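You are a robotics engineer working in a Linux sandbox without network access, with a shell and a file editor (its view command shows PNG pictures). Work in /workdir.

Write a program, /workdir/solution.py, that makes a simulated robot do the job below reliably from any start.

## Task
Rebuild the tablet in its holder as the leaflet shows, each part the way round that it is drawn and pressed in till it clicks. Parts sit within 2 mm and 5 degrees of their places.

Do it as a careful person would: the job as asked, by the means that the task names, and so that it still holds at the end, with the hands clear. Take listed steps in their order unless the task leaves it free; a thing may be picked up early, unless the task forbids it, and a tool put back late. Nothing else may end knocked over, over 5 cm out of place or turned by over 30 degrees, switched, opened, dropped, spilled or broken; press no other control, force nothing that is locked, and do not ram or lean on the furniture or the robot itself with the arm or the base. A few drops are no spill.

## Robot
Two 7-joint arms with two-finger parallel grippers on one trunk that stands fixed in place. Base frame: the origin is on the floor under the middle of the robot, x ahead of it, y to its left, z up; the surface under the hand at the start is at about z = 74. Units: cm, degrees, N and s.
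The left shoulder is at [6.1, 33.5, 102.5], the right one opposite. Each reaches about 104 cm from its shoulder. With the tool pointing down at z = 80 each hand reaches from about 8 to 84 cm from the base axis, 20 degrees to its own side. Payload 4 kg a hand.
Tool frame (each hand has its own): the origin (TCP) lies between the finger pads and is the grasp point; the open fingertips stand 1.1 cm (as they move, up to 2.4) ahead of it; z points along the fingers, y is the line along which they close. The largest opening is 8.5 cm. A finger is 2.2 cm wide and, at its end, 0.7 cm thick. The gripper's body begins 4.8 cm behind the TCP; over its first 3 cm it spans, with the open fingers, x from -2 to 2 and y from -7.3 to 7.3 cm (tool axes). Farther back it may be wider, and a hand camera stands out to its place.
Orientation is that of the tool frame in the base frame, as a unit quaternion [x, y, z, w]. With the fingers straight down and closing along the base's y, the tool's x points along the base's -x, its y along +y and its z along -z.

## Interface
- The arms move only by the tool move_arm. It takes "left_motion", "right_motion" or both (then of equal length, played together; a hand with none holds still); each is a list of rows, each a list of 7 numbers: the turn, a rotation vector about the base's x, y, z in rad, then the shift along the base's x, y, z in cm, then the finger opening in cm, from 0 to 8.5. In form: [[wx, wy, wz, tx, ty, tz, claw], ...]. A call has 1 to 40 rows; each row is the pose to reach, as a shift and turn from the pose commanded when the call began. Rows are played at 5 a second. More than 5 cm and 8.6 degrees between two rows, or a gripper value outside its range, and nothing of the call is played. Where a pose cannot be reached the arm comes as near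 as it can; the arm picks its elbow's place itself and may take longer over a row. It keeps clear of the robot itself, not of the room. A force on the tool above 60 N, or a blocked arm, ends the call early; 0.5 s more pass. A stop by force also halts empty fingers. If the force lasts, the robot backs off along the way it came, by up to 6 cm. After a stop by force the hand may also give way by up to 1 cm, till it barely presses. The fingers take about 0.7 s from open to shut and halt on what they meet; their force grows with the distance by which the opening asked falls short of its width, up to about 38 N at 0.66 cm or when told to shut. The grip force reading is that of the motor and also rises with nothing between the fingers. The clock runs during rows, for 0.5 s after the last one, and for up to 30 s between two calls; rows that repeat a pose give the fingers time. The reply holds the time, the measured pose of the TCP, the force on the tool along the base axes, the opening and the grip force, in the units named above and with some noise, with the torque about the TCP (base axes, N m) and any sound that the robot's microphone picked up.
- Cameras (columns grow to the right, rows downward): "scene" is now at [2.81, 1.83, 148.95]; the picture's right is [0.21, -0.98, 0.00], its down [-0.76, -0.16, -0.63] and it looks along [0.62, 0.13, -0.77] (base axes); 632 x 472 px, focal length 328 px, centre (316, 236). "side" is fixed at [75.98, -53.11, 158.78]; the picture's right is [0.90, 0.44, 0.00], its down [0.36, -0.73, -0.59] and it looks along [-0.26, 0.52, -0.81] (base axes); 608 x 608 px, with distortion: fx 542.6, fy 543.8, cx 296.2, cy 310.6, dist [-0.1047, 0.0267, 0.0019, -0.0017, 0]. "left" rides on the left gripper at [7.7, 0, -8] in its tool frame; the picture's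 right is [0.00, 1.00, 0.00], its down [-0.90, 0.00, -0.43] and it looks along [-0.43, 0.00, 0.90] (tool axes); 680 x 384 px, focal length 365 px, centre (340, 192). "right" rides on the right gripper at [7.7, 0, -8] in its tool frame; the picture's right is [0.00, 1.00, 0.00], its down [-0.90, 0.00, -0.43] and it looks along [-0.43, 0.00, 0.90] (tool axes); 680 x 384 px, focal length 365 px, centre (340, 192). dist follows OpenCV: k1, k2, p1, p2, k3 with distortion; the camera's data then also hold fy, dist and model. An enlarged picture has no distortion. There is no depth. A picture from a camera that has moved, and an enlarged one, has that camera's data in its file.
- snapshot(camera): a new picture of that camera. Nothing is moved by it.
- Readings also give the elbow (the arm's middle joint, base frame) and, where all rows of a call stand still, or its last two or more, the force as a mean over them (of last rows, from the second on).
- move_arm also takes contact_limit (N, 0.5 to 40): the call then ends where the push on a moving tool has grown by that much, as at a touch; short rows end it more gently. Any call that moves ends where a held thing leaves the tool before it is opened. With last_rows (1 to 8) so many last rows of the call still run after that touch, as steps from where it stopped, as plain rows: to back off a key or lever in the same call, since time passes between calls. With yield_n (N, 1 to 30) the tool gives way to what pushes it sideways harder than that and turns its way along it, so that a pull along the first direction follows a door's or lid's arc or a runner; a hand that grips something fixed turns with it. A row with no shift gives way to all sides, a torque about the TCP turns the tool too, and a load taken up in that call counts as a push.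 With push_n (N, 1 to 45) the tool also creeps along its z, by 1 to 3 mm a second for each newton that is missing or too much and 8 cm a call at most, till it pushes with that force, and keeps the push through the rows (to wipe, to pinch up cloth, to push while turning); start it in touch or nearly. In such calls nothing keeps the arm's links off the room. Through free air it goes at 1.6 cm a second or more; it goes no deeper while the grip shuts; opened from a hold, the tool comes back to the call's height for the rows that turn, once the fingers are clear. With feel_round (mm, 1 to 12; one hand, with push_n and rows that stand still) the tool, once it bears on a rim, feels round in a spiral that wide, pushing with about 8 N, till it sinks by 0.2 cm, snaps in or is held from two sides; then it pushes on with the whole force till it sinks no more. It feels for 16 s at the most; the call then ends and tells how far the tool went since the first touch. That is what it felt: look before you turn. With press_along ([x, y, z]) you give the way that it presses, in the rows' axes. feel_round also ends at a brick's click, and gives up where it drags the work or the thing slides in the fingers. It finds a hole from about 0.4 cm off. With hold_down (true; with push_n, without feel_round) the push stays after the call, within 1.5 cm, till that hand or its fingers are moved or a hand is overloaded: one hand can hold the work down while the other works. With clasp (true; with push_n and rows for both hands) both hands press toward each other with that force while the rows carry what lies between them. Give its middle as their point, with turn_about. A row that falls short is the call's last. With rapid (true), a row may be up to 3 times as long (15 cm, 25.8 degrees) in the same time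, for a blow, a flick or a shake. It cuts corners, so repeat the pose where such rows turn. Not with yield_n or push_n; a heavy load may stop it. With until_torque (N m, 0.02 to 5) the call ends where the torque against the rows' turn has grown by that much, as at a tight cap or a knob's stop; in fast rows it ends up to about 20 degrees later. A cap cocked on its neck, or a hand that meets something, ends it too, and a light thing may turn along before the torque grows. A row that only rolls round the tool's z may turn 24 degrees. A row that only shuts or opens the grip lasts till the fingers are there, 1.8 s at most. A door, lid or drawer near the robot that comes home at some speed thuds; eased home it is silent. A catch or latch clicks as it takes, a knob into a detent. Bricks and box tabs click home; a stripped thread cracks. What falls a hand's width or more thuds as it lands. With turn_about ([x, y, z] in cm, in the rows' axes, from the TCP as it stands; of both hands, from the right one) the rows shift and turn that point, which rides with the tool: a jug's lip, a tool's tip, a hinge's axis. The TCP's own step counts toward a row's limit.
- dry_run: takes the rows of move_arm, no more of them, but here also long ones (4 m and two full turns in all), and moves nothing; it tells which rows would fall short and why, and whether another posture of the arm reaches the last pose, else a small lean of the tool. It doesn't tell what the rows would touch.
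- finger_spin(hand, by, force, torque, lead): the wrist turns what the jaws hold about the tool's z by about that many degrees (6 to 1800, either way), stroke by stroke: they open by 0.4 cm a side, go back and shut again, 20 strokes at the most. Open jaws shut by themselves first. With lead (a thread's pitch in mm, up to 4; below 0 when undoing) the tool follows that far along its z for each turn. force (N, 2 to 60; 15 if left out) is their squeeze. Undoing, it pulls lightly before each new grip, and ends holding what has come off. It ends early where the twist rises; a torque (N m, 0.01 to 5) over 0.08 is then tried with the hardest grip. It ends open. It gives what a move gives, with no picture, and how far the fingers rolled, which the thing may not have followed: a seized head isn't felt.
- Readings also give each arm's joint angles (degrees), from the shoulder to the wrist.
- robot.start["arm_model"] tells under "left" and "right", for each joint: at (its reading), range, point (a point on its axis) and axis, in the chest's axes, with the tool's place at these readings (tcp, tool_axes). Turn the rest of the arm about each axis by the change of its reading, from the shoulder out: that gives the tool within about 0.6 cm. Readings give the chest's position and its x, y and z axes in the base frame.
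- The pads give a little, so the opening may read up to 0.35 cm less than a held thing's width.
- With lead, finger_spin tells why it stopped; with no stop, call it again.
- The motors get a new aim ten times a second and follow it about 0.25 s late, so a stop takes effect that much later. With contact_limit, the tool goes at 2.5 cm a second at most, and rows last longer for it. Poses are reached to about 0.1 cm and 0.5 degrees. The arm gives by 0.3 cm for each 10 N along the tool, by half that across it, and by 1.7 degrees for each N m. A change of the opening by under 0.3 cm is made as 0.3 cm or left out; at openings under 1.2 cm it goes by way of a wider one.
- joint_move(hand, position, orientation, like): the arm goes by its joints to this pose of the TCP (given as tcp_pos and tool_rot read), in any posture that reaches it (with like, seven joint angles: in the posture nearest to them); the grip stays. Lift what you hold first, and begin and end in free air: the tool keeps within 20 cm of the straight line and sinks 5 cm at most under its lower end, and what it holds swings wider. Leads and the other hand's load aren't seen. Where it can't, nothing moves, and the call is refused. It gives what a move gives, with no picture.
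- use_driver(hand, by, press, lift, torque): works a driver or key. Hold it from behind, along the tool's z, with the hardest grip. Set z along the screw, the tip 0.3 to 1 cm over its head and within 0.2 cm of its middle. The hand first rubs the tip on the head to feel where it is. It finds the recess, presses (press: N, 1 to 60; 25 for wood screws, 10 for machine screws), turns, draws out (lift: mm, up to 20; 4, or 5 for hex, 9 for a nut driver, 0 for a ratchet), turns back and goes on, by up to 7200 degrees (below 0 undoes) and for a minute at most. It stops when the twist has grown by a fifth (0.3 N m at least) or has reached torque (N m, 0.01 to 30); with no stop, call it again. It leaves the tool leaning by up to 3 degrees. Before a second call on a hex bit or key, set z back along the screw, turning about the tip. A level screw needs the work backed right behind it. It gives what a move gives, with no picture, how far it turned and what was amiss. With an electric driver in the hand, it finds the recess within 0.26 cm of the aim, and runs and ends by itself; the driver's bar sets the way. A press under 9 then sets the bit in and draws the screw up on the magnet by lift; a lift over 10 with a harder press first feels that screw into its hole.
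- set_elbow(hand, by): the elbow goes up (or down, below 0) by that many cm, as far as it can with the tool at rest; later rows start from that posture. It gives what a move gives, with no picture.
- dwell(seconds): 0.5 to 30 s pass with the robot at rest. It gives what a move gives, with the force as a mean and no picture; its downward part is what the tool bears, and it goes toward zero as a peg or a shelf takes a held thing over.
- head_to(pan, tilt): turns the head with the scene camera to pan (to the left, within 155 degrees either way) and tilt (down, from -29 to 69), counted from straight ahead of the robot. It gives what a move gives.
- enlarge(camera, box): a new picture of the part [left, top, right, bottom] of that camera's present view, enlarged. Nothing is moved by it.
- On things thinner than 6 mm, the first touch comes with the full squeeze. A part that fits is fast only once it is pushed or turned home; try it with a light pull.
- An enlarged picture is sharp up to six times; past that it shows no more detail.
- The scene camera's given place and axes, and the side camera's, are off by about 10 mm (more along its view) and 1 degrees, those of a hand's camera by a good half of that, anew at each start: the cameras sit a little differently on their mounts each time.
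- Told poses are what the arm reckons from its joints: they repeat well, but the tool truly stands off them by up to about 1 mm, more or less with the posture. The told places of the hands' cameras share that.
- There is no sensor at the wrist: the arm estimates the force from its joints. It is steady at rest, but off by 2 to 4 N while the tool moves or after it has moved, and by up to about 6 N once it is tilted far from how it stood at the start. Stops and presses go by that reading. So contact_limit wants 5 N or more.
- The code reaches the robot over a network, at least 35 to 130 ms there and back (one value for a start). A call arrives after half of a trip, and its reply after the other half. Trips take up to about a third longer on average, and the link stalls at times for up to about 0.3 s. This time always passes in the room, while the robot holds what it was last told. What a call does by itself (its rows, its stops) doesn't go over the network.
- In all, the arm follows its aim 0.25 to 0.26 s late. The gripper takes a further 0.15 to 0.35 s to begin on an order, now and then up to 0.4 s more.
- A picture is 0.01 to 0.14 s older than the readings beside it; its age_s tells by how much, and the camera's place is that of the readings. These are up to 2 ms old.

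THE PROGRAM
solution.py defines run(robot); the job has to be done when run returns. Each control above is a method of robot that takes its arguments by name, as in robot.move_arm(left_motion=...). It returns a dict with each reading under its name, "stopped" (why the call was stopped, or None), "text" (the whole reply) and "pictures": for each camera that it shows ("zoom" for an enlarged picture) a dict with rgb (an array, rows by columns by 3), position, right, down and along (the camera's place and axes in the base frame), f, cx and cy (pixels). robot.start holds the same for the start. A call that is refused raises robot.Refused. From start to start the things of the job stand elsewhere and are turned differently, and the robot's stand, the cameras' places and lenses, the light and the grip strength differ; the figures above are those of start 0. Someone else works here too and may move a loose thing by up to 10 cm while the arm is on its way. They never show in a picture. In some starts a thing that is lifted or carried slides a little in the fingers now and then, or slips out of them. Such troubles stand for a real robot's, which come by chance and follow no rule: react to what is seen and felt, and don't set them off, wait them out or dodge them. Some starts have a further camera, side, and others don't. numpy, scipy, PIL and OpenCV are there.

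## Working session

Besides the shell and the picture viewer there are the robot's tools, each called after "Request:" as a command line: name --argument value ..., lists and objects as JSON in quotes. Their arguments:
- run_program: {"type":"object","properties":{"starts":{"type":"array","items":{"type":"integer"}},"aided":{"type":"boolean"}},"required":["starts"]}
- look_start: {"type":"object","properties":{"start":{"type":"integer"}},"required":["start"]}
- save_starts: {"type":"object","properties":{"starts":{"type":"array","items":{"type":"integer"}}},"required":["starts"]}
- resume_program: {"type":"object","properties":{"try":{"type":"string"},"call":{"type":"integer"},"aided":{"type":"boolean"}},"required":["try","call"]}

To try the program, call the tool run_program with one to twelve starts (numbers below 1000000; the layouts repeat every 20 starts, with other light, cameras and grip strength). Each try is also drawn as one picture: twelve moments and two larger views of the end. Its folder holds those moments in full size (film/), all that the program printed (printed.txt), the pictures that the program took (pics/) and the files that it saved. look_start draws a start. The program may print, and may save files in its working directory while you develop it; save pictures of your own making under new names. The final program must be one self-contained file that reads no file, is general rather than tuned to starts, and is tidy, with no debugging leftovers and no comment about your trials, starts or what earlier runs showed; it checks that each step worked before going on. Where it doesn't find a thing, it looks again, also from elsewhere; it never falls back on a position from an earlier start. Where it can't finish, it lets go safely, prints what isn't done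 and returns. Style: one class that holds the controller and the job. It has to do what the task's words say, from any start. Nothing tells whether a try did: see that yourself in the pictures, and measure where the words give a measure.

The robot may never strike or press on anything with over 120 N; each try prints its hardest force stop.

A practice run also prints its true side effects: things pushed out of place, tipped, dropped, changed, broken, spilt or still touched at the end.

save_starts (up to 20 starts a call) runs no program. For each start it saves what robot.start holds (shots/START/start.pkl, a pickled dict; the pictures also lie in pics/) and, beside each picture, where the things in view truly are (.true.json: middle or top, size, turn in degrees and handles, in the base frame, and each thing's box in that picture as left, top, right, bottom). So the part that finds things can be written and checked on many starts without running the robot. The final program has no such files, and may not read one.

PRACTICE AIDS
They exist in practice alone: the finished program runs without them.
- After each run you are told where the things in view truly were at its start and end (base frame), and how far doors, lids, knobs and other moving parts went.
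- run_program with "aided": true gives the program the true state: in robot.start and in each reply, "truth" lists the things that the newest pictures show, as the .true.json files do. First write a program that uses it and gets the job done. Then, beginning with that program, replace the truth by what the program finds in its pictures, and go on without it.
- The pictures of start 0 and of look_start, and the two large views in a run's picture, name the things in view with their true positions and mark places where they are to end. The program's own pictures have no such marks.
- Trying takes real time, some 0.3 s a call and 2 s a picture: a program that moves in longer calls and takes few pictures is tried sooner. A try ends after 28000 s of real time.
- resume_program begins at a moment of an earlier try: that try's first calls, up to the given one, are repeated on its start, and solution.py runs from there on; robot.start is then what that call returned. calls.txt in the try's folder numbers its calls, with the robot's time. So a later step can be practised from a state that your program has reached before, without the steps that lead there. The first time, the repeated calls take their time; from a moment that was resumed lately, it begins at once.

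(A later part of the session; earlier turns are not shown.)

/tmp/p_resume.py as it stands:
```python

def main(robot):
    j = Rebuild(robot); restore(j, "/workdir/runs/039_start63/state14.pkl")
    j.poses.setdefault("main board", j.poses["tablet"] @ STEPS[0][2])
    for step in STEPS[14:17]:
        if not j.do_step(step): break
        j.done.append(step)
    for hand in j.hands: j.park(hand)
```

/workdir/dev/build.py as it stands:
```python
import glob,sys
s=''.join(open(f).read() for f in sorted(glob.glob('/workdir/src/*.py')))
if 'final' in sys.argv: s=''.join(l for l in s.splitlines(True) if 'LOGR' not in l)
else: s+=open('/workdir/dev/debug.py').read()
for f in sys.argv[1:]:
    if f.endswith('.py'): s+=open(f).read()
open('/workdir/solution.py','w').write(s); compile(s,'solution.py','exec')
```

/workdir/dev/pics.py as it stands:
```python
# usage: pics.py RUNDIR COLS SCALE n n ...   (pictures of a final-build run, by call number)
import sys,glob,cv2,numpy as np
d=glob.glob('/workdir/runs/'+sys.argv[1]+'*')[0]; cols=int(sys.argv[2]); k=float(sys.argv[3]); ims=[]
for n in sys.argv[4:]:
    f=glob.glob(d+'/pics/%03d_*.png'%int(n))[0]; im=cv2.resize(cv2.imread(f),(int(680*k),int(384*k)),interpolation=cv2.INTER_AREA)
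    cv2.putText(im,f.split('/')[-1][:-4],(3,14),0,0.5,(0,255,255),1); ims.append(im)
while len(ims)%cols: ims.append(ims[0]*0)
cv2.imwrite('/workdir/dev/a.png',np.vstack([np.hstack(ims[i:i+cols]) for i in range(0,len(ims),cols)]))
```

```bash
cd /workdir && cat dev/reds.py dev/resume.sh; awk '{print $1,$2,$4}' runs/064_start146/calls.txt | sed -n 440,640p | tr '\n' ';'
```

```text
# usage: reds.py RUNDIR -> numbers of zoom pictures with much red (the motor close up)
import sys,glob,cv2,numpy as np
out=[]
for f in sorted(glob.glob('/workdir/runs/'+sys.argv[1]+'/pics/*_zoom.png'),key=lambda f:int(f.split('/')[-1].split('_')[0])):
    im=cv2.imread(f)[::4,::4].astype(float); b,g,r=im[...,0],im[...,1],im[...,2]
    if np.mean((r>2.0*g)&(r>2.0*b)&(r>40))>0.006: out.append(int(f.split('/')[-1].split('_')[0]))
print(*out)
#!/bin/bash
# usage: resume.sh RUNNO STEP [LASTSTEP]  -> builds solution.py that restores the state and prints the call number
n=${1%%:*}; st=${1#*:}; d=$(ls -d /workdir/runs/$(printf %03d $n)_*start$st)
cat > /tmp/p_resume.py <<EOF

def main(robot):
    j = Rebuild(robot); restore(j, "$d/state$(printf %02d $2).pkl")
    j.poses.setdefault("main board", j.poses["tablet"] @ STEPS[0][2])
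    for step in STEPS[$2:${3:-17}]:
        if not j.do_step(step): break
        j.done.append(step)
    for hand in j.hands: j.park(hand)
EOF
python3 /workdir/dev/build.py /tmp/p_resume.py; grep "STEP $2 " $d/log.txt; basename $d
440 640.1 move_arm;441 640.2 snapshot;442 641.6 move_arm;443 641.6 snapshot;444 641.7 enlarge;445 642.8 move_arm;446 645.6 move_arm;447 645.7 enlarge;448 645.9 enlarge;449 647.1 move_arm;450 648.7 move_arm;451 650.1 move_arm;452 651.6 move_arm;453 655.0 move_arm;454 655.1 enlarge;455 655.3 enlarge;456 656.4 move_arm;457 657.9 move_arm;458 659.3 move_arm;459 660.5 move_arm;460 661.4 move_arm;461 663.5 move_arm;462 664.5 move_arm;463 664.6 enlarge;464 664.8 enlarge;465 669.8 move_arm;466 671.0 joint_move;467 675.1 move_arm;468 675.2 snapshot;469 682.4 joint_move;470 686.8 move_arm;471 688.6 move_arm;472 688.7 enlarge;473 688.8 enlarge;474 690.6 move_arm;475 690.7 enlarge;476 691.6 move_arm;477 693.6 move_arm;478 695.6 move_arm;479 695.6 snapshot;480 697.0 move_arm;481 697.1 snapshot;482 697.2 enlarge;483 698.3 move_arm;484 701.1 move_arm;485 701.1 enlarge;486 701.3 enlarge;487 702.6 move_arm;488 704.1 move_arm;489 705.7 move_arm;490 707.4 move_arm;491 710.8 move_arm;492 710.9 enlarge;493 711.1 enlarge;494 711.3 enlarge;495 712.8 move_arm;496 716.4 move_arm;497 718.6 move_arm;498 720.9 move_arm;499 721.9 move_arm;500 722.0 enlarge;501 722.1 enlarge;502 722.3 enlarge;503 724.4 move_arm;504 728.0 move_arm;505 729.2 move_arm;506 731.4 move_arm;507 733.9 move_arm;508 734.9 move_arm;509 734.9 enlarge;510 735.1 enlarge;511 735.3 enlarge;512 736.8 move_arm;513 740.6 move_arm;514 742.0 move_arm;515 744.0 move_arm;516 746.1 move_arm;517 747.1 move_arm;518 747.1 enlarge;519 747.3 enlarge;520 747.5 enlarge;521 749.6 move_arm;522 753.2 move_arm;523 754.6 move_arm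;524 756.6 move_arm;525 758.5 move_arm;526 759.7 move_arm;527 759.7 enlarge;528 759.9 enlarge;529 760.1 enlarge;530 761.5 move_arm;531 765.0 move_arm;532 766.4 move_arm;533 768.4 move_arm;534 770.5 move_arm;535 771.5 move_arm;536 771.6 enlarge;537 771.8 enlarge;538 771.9 enlarge;539 773.3 move_arm;540 776.9 move_arm;541 778.2 move_arm;542 780.2 move_arm;543 782.9 move_arm;544 785.4 move_arm;545 787.0 move_arm;546 791.1 move_arm;547 792.8 joint_move;548 796.3 move_arm;549 796.4 snapshot;550 804.0 joint_move;551 807.6 move_arm;552 807.6 enlarge;553 808.8 move_arm;554 808.9 enlarge;555 816.9 move_arm;556 817.0 snapshot;557 820.4 move_arm;558 823.8 move_arm;559 825.2 move_arm;560 825.3 snapshot;561 826.6 move_arm;562 826.7 snapshot;563 828.6 move_arm;564 831.2 move_arm;565 831.4 enlarge;566 833.7 move_arm;567 835.3 move_arm;568 837.1 move_arm;569 838.5 move_arm;570 839.9 move_arm;571 841.5 move_arm;572 841.5 enlarge;573 843.2 move_arm;574 843.2 enlarge;575 844.1 move_arm;576 847.1 move_arm;577 848.7 move_arm;578 848.8 snapshot;579 850.1 move_arm;580 850.2 snapshot;581 850.3 enlarge;582 851.8 move_arm;583 854.5 move_arm;584 854.6 enlarge;585 854.8 enlarge;586 856.2 move_arm;587 857.8 move_arm;588 859.4 move_arm;589 860.9 move_arm;590 862.5 move_arm;591 862.6 enlarge;592 862.8 enlarge;593 866.2 move_arm;594 867.8 move_arm;595 869.1 move_arm;596 870.3 move_arm;597 871.5 move_arm;598 872.7 move_arm;599 874.4 move_arm;600 875.4 move_arm;601 875.5 enlarge;602 875.6 enlarge;603 879.9 move_arm;604 880.8 joint_move;605 884.4 move_arm;606 884.5 snapshot;607 891.7 joint_move;608 895.8 move_arm;609 897.0 move_arm;610 897.1 enlarge;611 898.3 move_arm;612 898.4 enlarge;613 900.0 move_arm;614 902.0 move_arm;615 904.5 move_arm;616 904.6 snapshot;617 906.0 move_arm;618 906.1 snapshot;619 906.1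 enlarge;620 907.2 move_arm;621 909.4 move_arm;622 909.5 enlarge;623 909.7 enlarge;624 911.0 move_arm;625 912.6 move_arm;626 913.9 move_arm;627 916.1 move_arm;628 918.3 move_arm;629 918.4 enlarge;630 918.5 enlarge;631 919.6 move_arm;632 921.1 move_arm;633 922.6 move_arm;634 923.8 move_arm;635 925.0 move_arm;636 926.1 move_arm;637 927.3 move_arm;638 928.5 move_arm;639 930.4 move_arm;640 932.2 move_arm;
```

View /workdir/runs/064_start146/film.png

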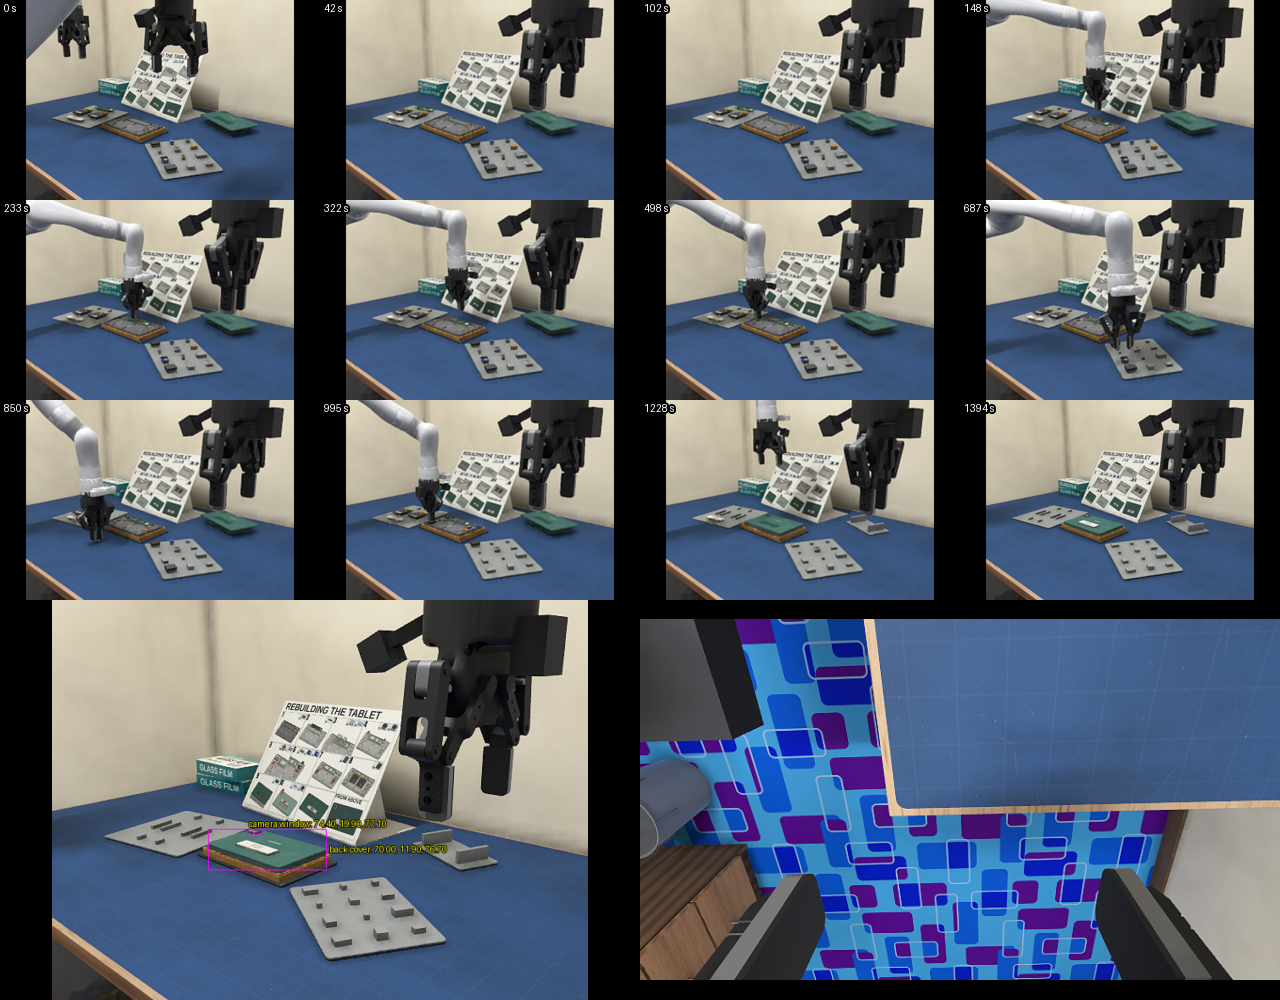

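```bash
cd /workdir && ls runs/064_start146/pics/*.png | sed 's/.*\///; s/.png//' | awk -F_ '$1>=505 && $1<=680' | tr '\n' ' '
```

```text
510_zoom 511_zoom 515_right 520_zoom 521_zoom 523_zoom 527_left 529_left 530_zoom 533_zoom 534_zoom 540_zoom 541_zoom 542_zoom 548_zoom 549_zoom 550_zoom 558_zoom 559_zoom 560_zoom 567_zoom 568_zoom 569_zoom 576_zoom 577_zoom 578_zoom 586_zoom 587_zoom 588_zoom 599_right 603_zoom 605_zoom 607_left 611_left 613_left 616_zoom 623_zoom 625_zoom 629_left 632_left 633_zoom 636_zoom 637_zoom 643_zoom 644_zoom 653_zoom 654_zoom 658_right 663_zoom 665_zoom 669_left 671_left 672_zoom 675_zoom 676_zoom 
```

```bash
cd /workdir && python3 dev/pics.py 064_start146 4 0.7 530 533 534 540 542 550 560 569 578 588 603 605 607 611 613 616 636 643 644 653
```

```text
(no output)
```

View /workdir/dev/a.png

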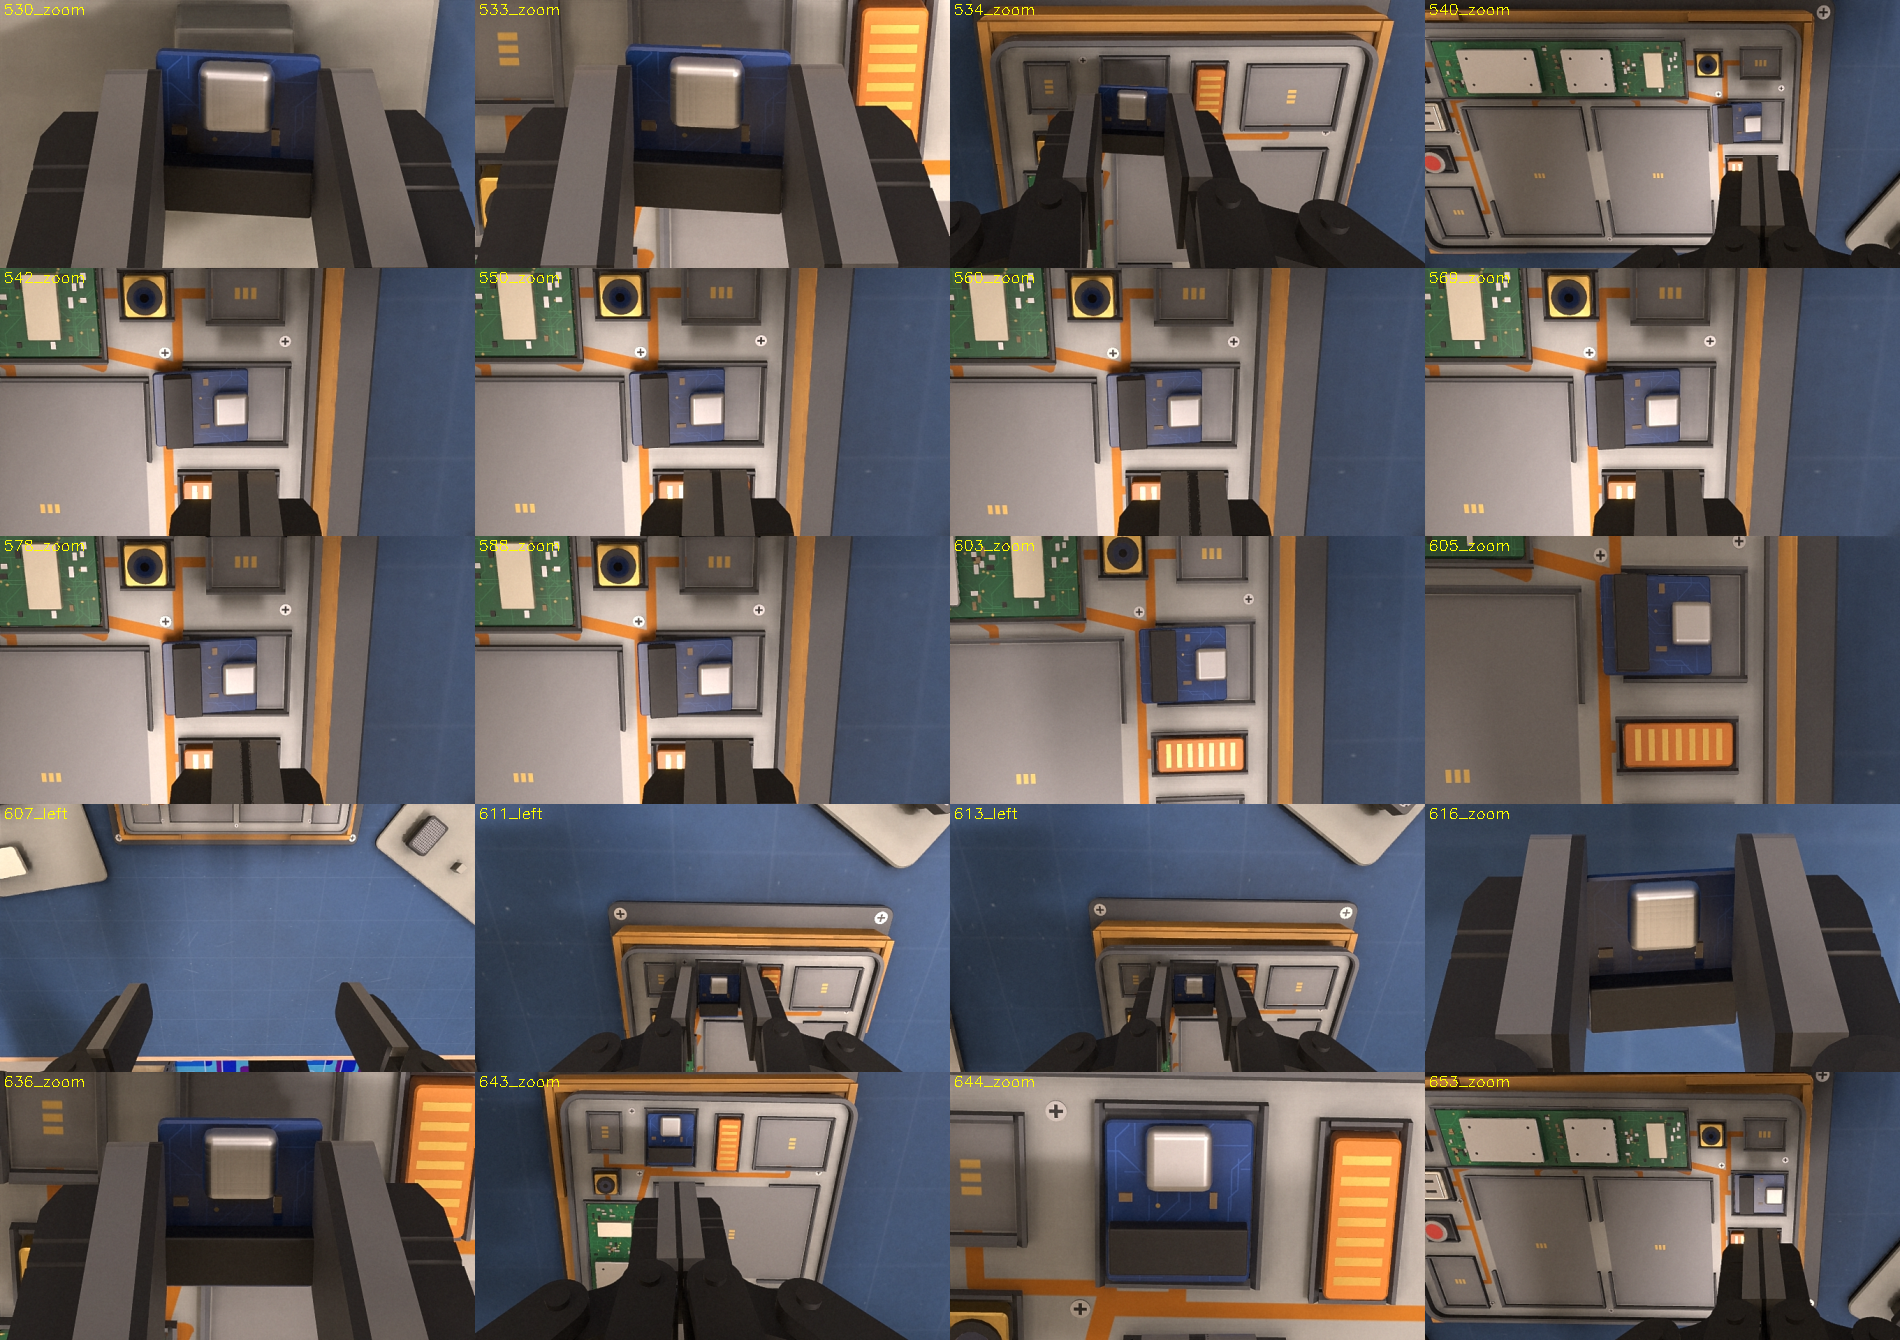

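```bash
cd /workdir && sed -n '/^def comes_along/,/^def [a-z_]*(/p' src/b_vision.py; sed -n '/^def fit(/,/^def best_of/p' src/b_vision.py; grep -n "def restore" -A22 dev/debug.py; grep -n "def run\|def main\|_do_step\|STEP " dev/debug.py; cat runs/064_start146/pics/611_left.json
```

```text
def comes_along(before, after, thing, pose):
    """Whether what lies round a part has risen with the hand from one picture to the next."""
    ground, rise = carry_points(pose, floor_grid(thing.half + 3.5, 8)), after.tool @ inverse(before.tool)
    hide(before, pose, corners_of(thing, 0.25))
    hide(after, rise @ pose, corners_of(thing, 0.25))
    edges, clear = [], True
    for view, points in (before, ground), (after, ground), (after, carry_points(rise, ground)):
        pixels = project(view, points)
        edges.append(features(sample(softened(view, pose[:3, 3], 0.06), pixels))[0])
        clear &= cv2.erode(sample(view.clear, pixels), np.ones((5, 5))) > 0.99
    unlike_stayed, unlike_rose = (np.sum((edges[0] - later)[clear] ** 2) for later in edges[1:])
    LOGRISE(unlike_stayed, unlike_rose)
    return unlike_stayed > 1.1 * unlike_rose + 3


def floor_grid(half, scale):
def fit(views, edges, pose, reach, spread):
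    """The pose within `reach` that lays a thing's edges on those in the pictures, and how well (0 to 1).

    `spread` says how uncertain each of the pose's six values is.
    """
    return best_of(refine(views, edges, guess, reach, pose, spread)
                   for guess in guesses(views, edges, pose, reach, 3 * spread[5]) + [pose])


def at_height(view, pose, height):
    """The pose slid along its line of sight to another height."""
    ray = pose[:3, 3] - view.pose[:3, 3]
    return shift(*ray * (height - pose[2, 3]) / ray[2]) @ pose


def locate(views, thing, guess, heights):
    """The pose and match of a thing, perhaps tilted, at any of some heights, from a guess in the first picture."""
    first, edges, top = views[0], thing.edges, shift(z=thing.shapes[0].top)

    def at(pose, height):
        return at_height(first, pose @ top, height + top[2, 3]) @ inverse(top)

    def judged(pose, match):  # the pictures need not agree to a hair
        apart = [refine([view], edges, pose, 0.5, pose, [1, 1, 0, 0, 0, 0]) for view in views]
        alone = np.mean([own_match - norm((own - pose)[:3, 3]) for own, own_match in apart])
        return pose, max(match, alone) + 0.08 * (tilt_of(pose) < 1)

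    spread = [1, 1, 0, 0, 0, 4] if tilt_of(guess) < 1 else [1, 1, 0, 10, 10, 5]
    guess = best_of(fit([first], edges, at(guess, height), 0.4, spread) for height in heights[1::3])[0]
    starts = [at(guess, height) for height in heights]
    pose, match = best_of(judged(*refine(views, edges, start, 0.9, start, [1, 1, 1, 0, 0, 4])) for start in starts)
    tilted = [pose @ top @ turn(u, v) @ inverse(top) for u in (-22, 0, 22) for v in (-22, 0, 22) if match < 0.95]
    return best_of([(pose, match)] + [judged(*fit(views, edges, start, 0.5, [1, 1, 1, 12, 12, 5])) for start in tilted])


def markings(views, thing, pose):
    """How well the markings on a part's face match at a pose (0 to 1)."""
    return refine(views, inner_edges(thing), pose, 0.1, pose, np.zeros(6))[1]


def stands_out(view, thing, pose):
    """Whether a face of a thing's plain colour lies at a pose and differs from what is on all four sides of it."""
    def colour(middle, half):
        points = carry_points(pose @ shift(*middle, thing.height), floor_grid(half, 20))
        return np.log(sample(view.rgb, project(view, points)).mean((0, 1)) + 25)

    inside = colour((0, 0), 0.6 * thing.half)
    steps = [abs(colour(way * (thing.half + 0.12), 0.6 * thing.half * abs(way[::-1])) - inside).max()
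             for way in np.array([(1, 0), (0, 1), (-1, 0), (0, -1)])]
    return min(steps) > 0.2 and np.ptp(inside - np.log(np.add(thing.shapes[0].colour, 25))) < 0.55


def clutter(view, pose, half):
    """The share of a level rectangle in which a picture shows edges, as of mats, stands and rims."""
    light = np.log(softened(view, pose[:3, 3], 0.08) + 25)
    edges = np.float32(cv2.morphologyEx(light, cv2.MORPH_GRADIENT, np.ones((3, 3))).max(2) > 0.1) * view.clear
    return sample(edges, project(view, carry_points(pose, floor_grid(half, 6)))).mean()


def features(image):
    """Edge directions regardless of sign, and colour regardless of brightness."""
    light = np.log(cv2.GaussianBlur(image, (0, 0), 0.6) + 25)
    gx, gy = (cv2.Sobel(light, cv2.CV_32F, *order, scale=1 / 8) for order in ((1, 0), (0, 1)))
    square = np.sum(gx * gx + gy * gy, 2)
    direction = np.dstack([np.sum(gx * gx - gy * gy, 2), np.sum(2 * gx * gy, 2)]) / (square + 0.01)[..., None]
    colour = np.dstack([light[..., 0] - light[..., 1], light[..., 2] - light[..., :2].mean(2)])
    return cv2.GaussianBlur(direction, (0, 0), 0.8), colour


def comes_along(before, after, thing, pose):
    """Whether what lies round a part has risen with the hand from one picture to the next."""
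    ground, rise = carry_points(pose, floor_grid(thing.half + 3.5, 8)), after.tool @ inverse(before.tool)
    hide(before, pose, corners_of(thing, 0.25))
    hide(after, rise @ pose, corners_of(thing, 0.25))
    edges, clear = [], True
    for view, points in (before, ground), (after, ground), (after, carry_points(rise, ground)):
        pixels = project(view, points)
        edges.append(features(sample(softened(view, pose[:3, 3], 0.06), pixels))[0])
        clear &= cv2.erode(sample(view.clear, pixels), np.ones((5, 5))) > 0.99
    unlike_stayed, unlike_rose = (np.sum((edges[0] - later)[clear] ** 2) for later in edges[1:])
    LOGRISE(unlike_stayed, unlike_rose)
    return unlike_stayed > 1.1 * unlike_rose + 3


def floor_grid(half, scale):
    u, v = (np.arange(-round(h * scale), round(h * scale) + 1) / scale for h in half)
    return np.dstack([*np.meshgrid(u, v), np.zeros((len(v), len(u)))])


def drawing(shapes, scale):
    """A thing's picture from above, and the mask of its footprint."""
    grid = floor_grid(shapes[0].half + 4 / scale, scale)[..., :2]
    image, covers = np.full((*grid.shape[:2], 3), GREY, np.float32), []
    for shape in shapes:
        covers.append(outside(shape, grid) * scale)
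        image += (np.clip(0.5 - covers[-1], 0, 1)[..., None] * (shape.colour - image)).astype(np.float32)
    return image, (covers[0] < 2).astype(np.float32), (covers[0] < -1).astype(np.float32)


def search(views, shapes, middle, radius, span=360, slope=np.eye(4)):
    """The likeliest poses of a thing on a plane within `radius` of `middle`, as (score, pose), best first."""
    size, top = norm(shapes[0].half), shapes[0].top
    scale = min(14.0, 26 / size ** 0.7)
    image, footprint, body = drawing(shapes, scale)
    direction, colour = features(image)
    direction, colour = direction * footprint[..., None], colour * body[..., None]
    grid = floor_grid([radius + size] * 2, scale) + [0, 0, top]
    images = [softened(view, middle, 0.35 / scale) for view in views]

    def match(picture, pattern):
        return cv2.matchTemplate(picture, np.ascontiguousarray(pattern), cv2.TM_CCORR)

    found = []
    for yaw in np.arange(0, min(span, 90), 10 if size < 2.5 else 5):
        frame = shift(*middle) @ slope @ turn(z=yaw)
        above, clear = np.zeros(grid.shape, np.float32), np.zeros(grid.shape[:2], np.float32)
        for view, rgb in zip(views, images):
            pixels = project(view, carry_points(frame, grid))
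            fresh = (sample(view.clear, pixels) > 0.99) & (clear == 0)
            above[fresh], clear[fresh] = sample(rgb, pixels)[fresh], 1
        seen_direction, seen_colour = features(above)
        seen_direction *= cv2.erode(clear, np.ones((7, 7)))[..., None]
        for quarter in range(max(1, span // 90)):
            lines, tint, wide, inner = (np.rot90(a, -quarter) for a in (direction, colour, footprint, body))
            energy = match(np.sum(seen_direction ** 2, 2), wide) + 0.1 * np.sum(lines ** 2)
            score = match(seen_direction, lines * (-1) ** quarter) / np.sqrt(energy * np.sum(lines ** 2))
            unlike = match(np.sum(seen_colour ** 2, 2), inner) - 2 * match(seen_colour, tint) + np.sum(tint ** 2)
            score -= 0.8 * np.sqrt(np.maximum(unlike, 0) / inner.sum()) / (1 + norm(tint) / np.sqrt(inner.sum()))
            for _ in range(4):
                _, value, _, spot = cv2.minMaxLoc(score)
                place = (np.array(spot) - (np.array(score.shape[::-1]) - 1) / 2) / scale
                found.append((value, frame @ shift(*place) @ turn(z=90 * quarter)))
                cv2.circle(score, spot, int(shapes[0].half.min() * scale) + 1, -9, -1)
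    best = []
    for value, pose in sorted(found, key=lambda entry: -entry[0]):
        if all(norm(pose[:3, 3] - other[:3, 3]) > shapes[0].half.min() for _, other in best):
            best.append((value, pose))
    return best[:6]


def changes(before, after, height):
    """The patches, on a level at that height, in which two pictures from about one place differ.

    Also marks them in the later picture.
    """
    rows, columns = after.clear.shape
    pixels = np.dstack(np.meshgrid(np.arange(2 * columns), np.arange(2 * rows))) / 2 + 0.25
    rays = np.dstack([(pixels - after.centre) / after.f, np.ones(pixels.shape[:2])]) @ after.pose[:3, :3].T
    places = after.pose[:3, 3] + rays * (height - after.pose[2, 3]) / np.minimum(rays[..., 2:], -0.2)
    old, new = (np.log(sample(cv2.GaussianBlur(view.rgb, (0, 0), 1.2), project(view, places)) + 25)
                for view in (before, after))
    clear = sample(before.clear, project(before, places)) * sample(after.clear, pixels) > 0.99
    white = np.log(240 + 25)
    fair = clear & (np.maximum(old, new).max(2) < white)
    for channel in range(3):
        was, now = (np.float64(image[fair, channel][::7]) for image in (old, new))
        exposure = np.polyfit(was, now, 2, w=1 / (0.04 + abs(now - was - np.median(now - was))))
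        ceiling = min(white, np.polyval(exposure, white))
        old[..., channel] = np.minimum(np.polyval(exposure, old[..., channel]), ceiling)
        new[..., channel] = np.minimum(new[..., channel], ceiling)
    cell = (after.pose[2, 3] - height) / after.f / 2
    flicker = 0.25 * cv2.morphologyEx(old, cv2.MORPH_GRADIENT, np.ones((9, 9))).max(2)  # of thin lines and edges
    excess = abs(new - old).max(2) - flicker
    changed = cv2.morphologyEx(np.uint8(clear & (excess > 0.06)), cv2.MORPH_OPEN, np.ones((5, 5)))
    after.changed = np.float32(cv2.dilate(changed, np.ones((3, 3))))[::2, ::2]
    count, labels = cv2.connectedComponents(cv2.dilate(changed, np.ones((13, 13))))
    patches = [places[(labels == label) & (changed > 0)] for label in range(1, count)]
    return [Record(area=len(points) * cell ** 2, place=(points.min(0) + points.max(0)) / 2,
                   radius=np.ptp(points, axis=0).max() / 2) for points in patches]
117:def restore(s, path):
118-    st = _pickle.load(open(path, "rb")); s.poses, s.loose, s.clicks = st["poses"], st["loose"], st["clicks"]; s.done = STEPS[:st["done"]]
119-    s.holder = st.get("holder", s.poses["tablet"]); [s.loose.setdefault(t[0].name, []) for t in STEPS]
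120-    for h in s.hands: h.floor = s.holder[2, 3]
121-    for h, d in zip(s.hands, st["hands"]): vars(h).update(d)
122-def print(*a): _PRINTED.append(" ".join(map(str, a)))
123-_PRINTED = []
124-_CALLS = [0]
125-class _Counted:
126-    def __init__(self, r): self._r = r; self.start = r.start; self.Refused = r.Refused
127-    def __getattr__(self, n):
128-        f = getattr(self._r, n)
129-        def g(**k):
130-            _CALLS[0] += 1; r = f(**k)
131-            if "truth" in r and r.get("pictures"): _TRUTH[:] = r["truth"]["things"] if isinstance(r["truth"], dict) else r["truth"]
132-            return r
133-        return g
134-_TRUTH = []
135-def main(robot): Rebuild(robot).run()
136-def run(robot):
137-    t0 = _time.time()
138-    try: main(_Counted(robot))
139-    except Exception as e:
135:def main(robot): Rebuild(robot).run()
136:def run(robot):
{"position": [71.8, -3.4, 86.89], "right": [-0.9998, -0.0191, -0.0009], "down": [-0.0181, 0.9293, 0.3691], "along": [-0.0062, 0.3691, -0.9294], "f": 364.8, "cx": 340.0, "cy": 192.0, "age_s": 0.031}
```

```bash
cd /workdir && python3 dev/pics.py 064_start146 2 1.35 611 613 540 653
```

```text
(no output)
```

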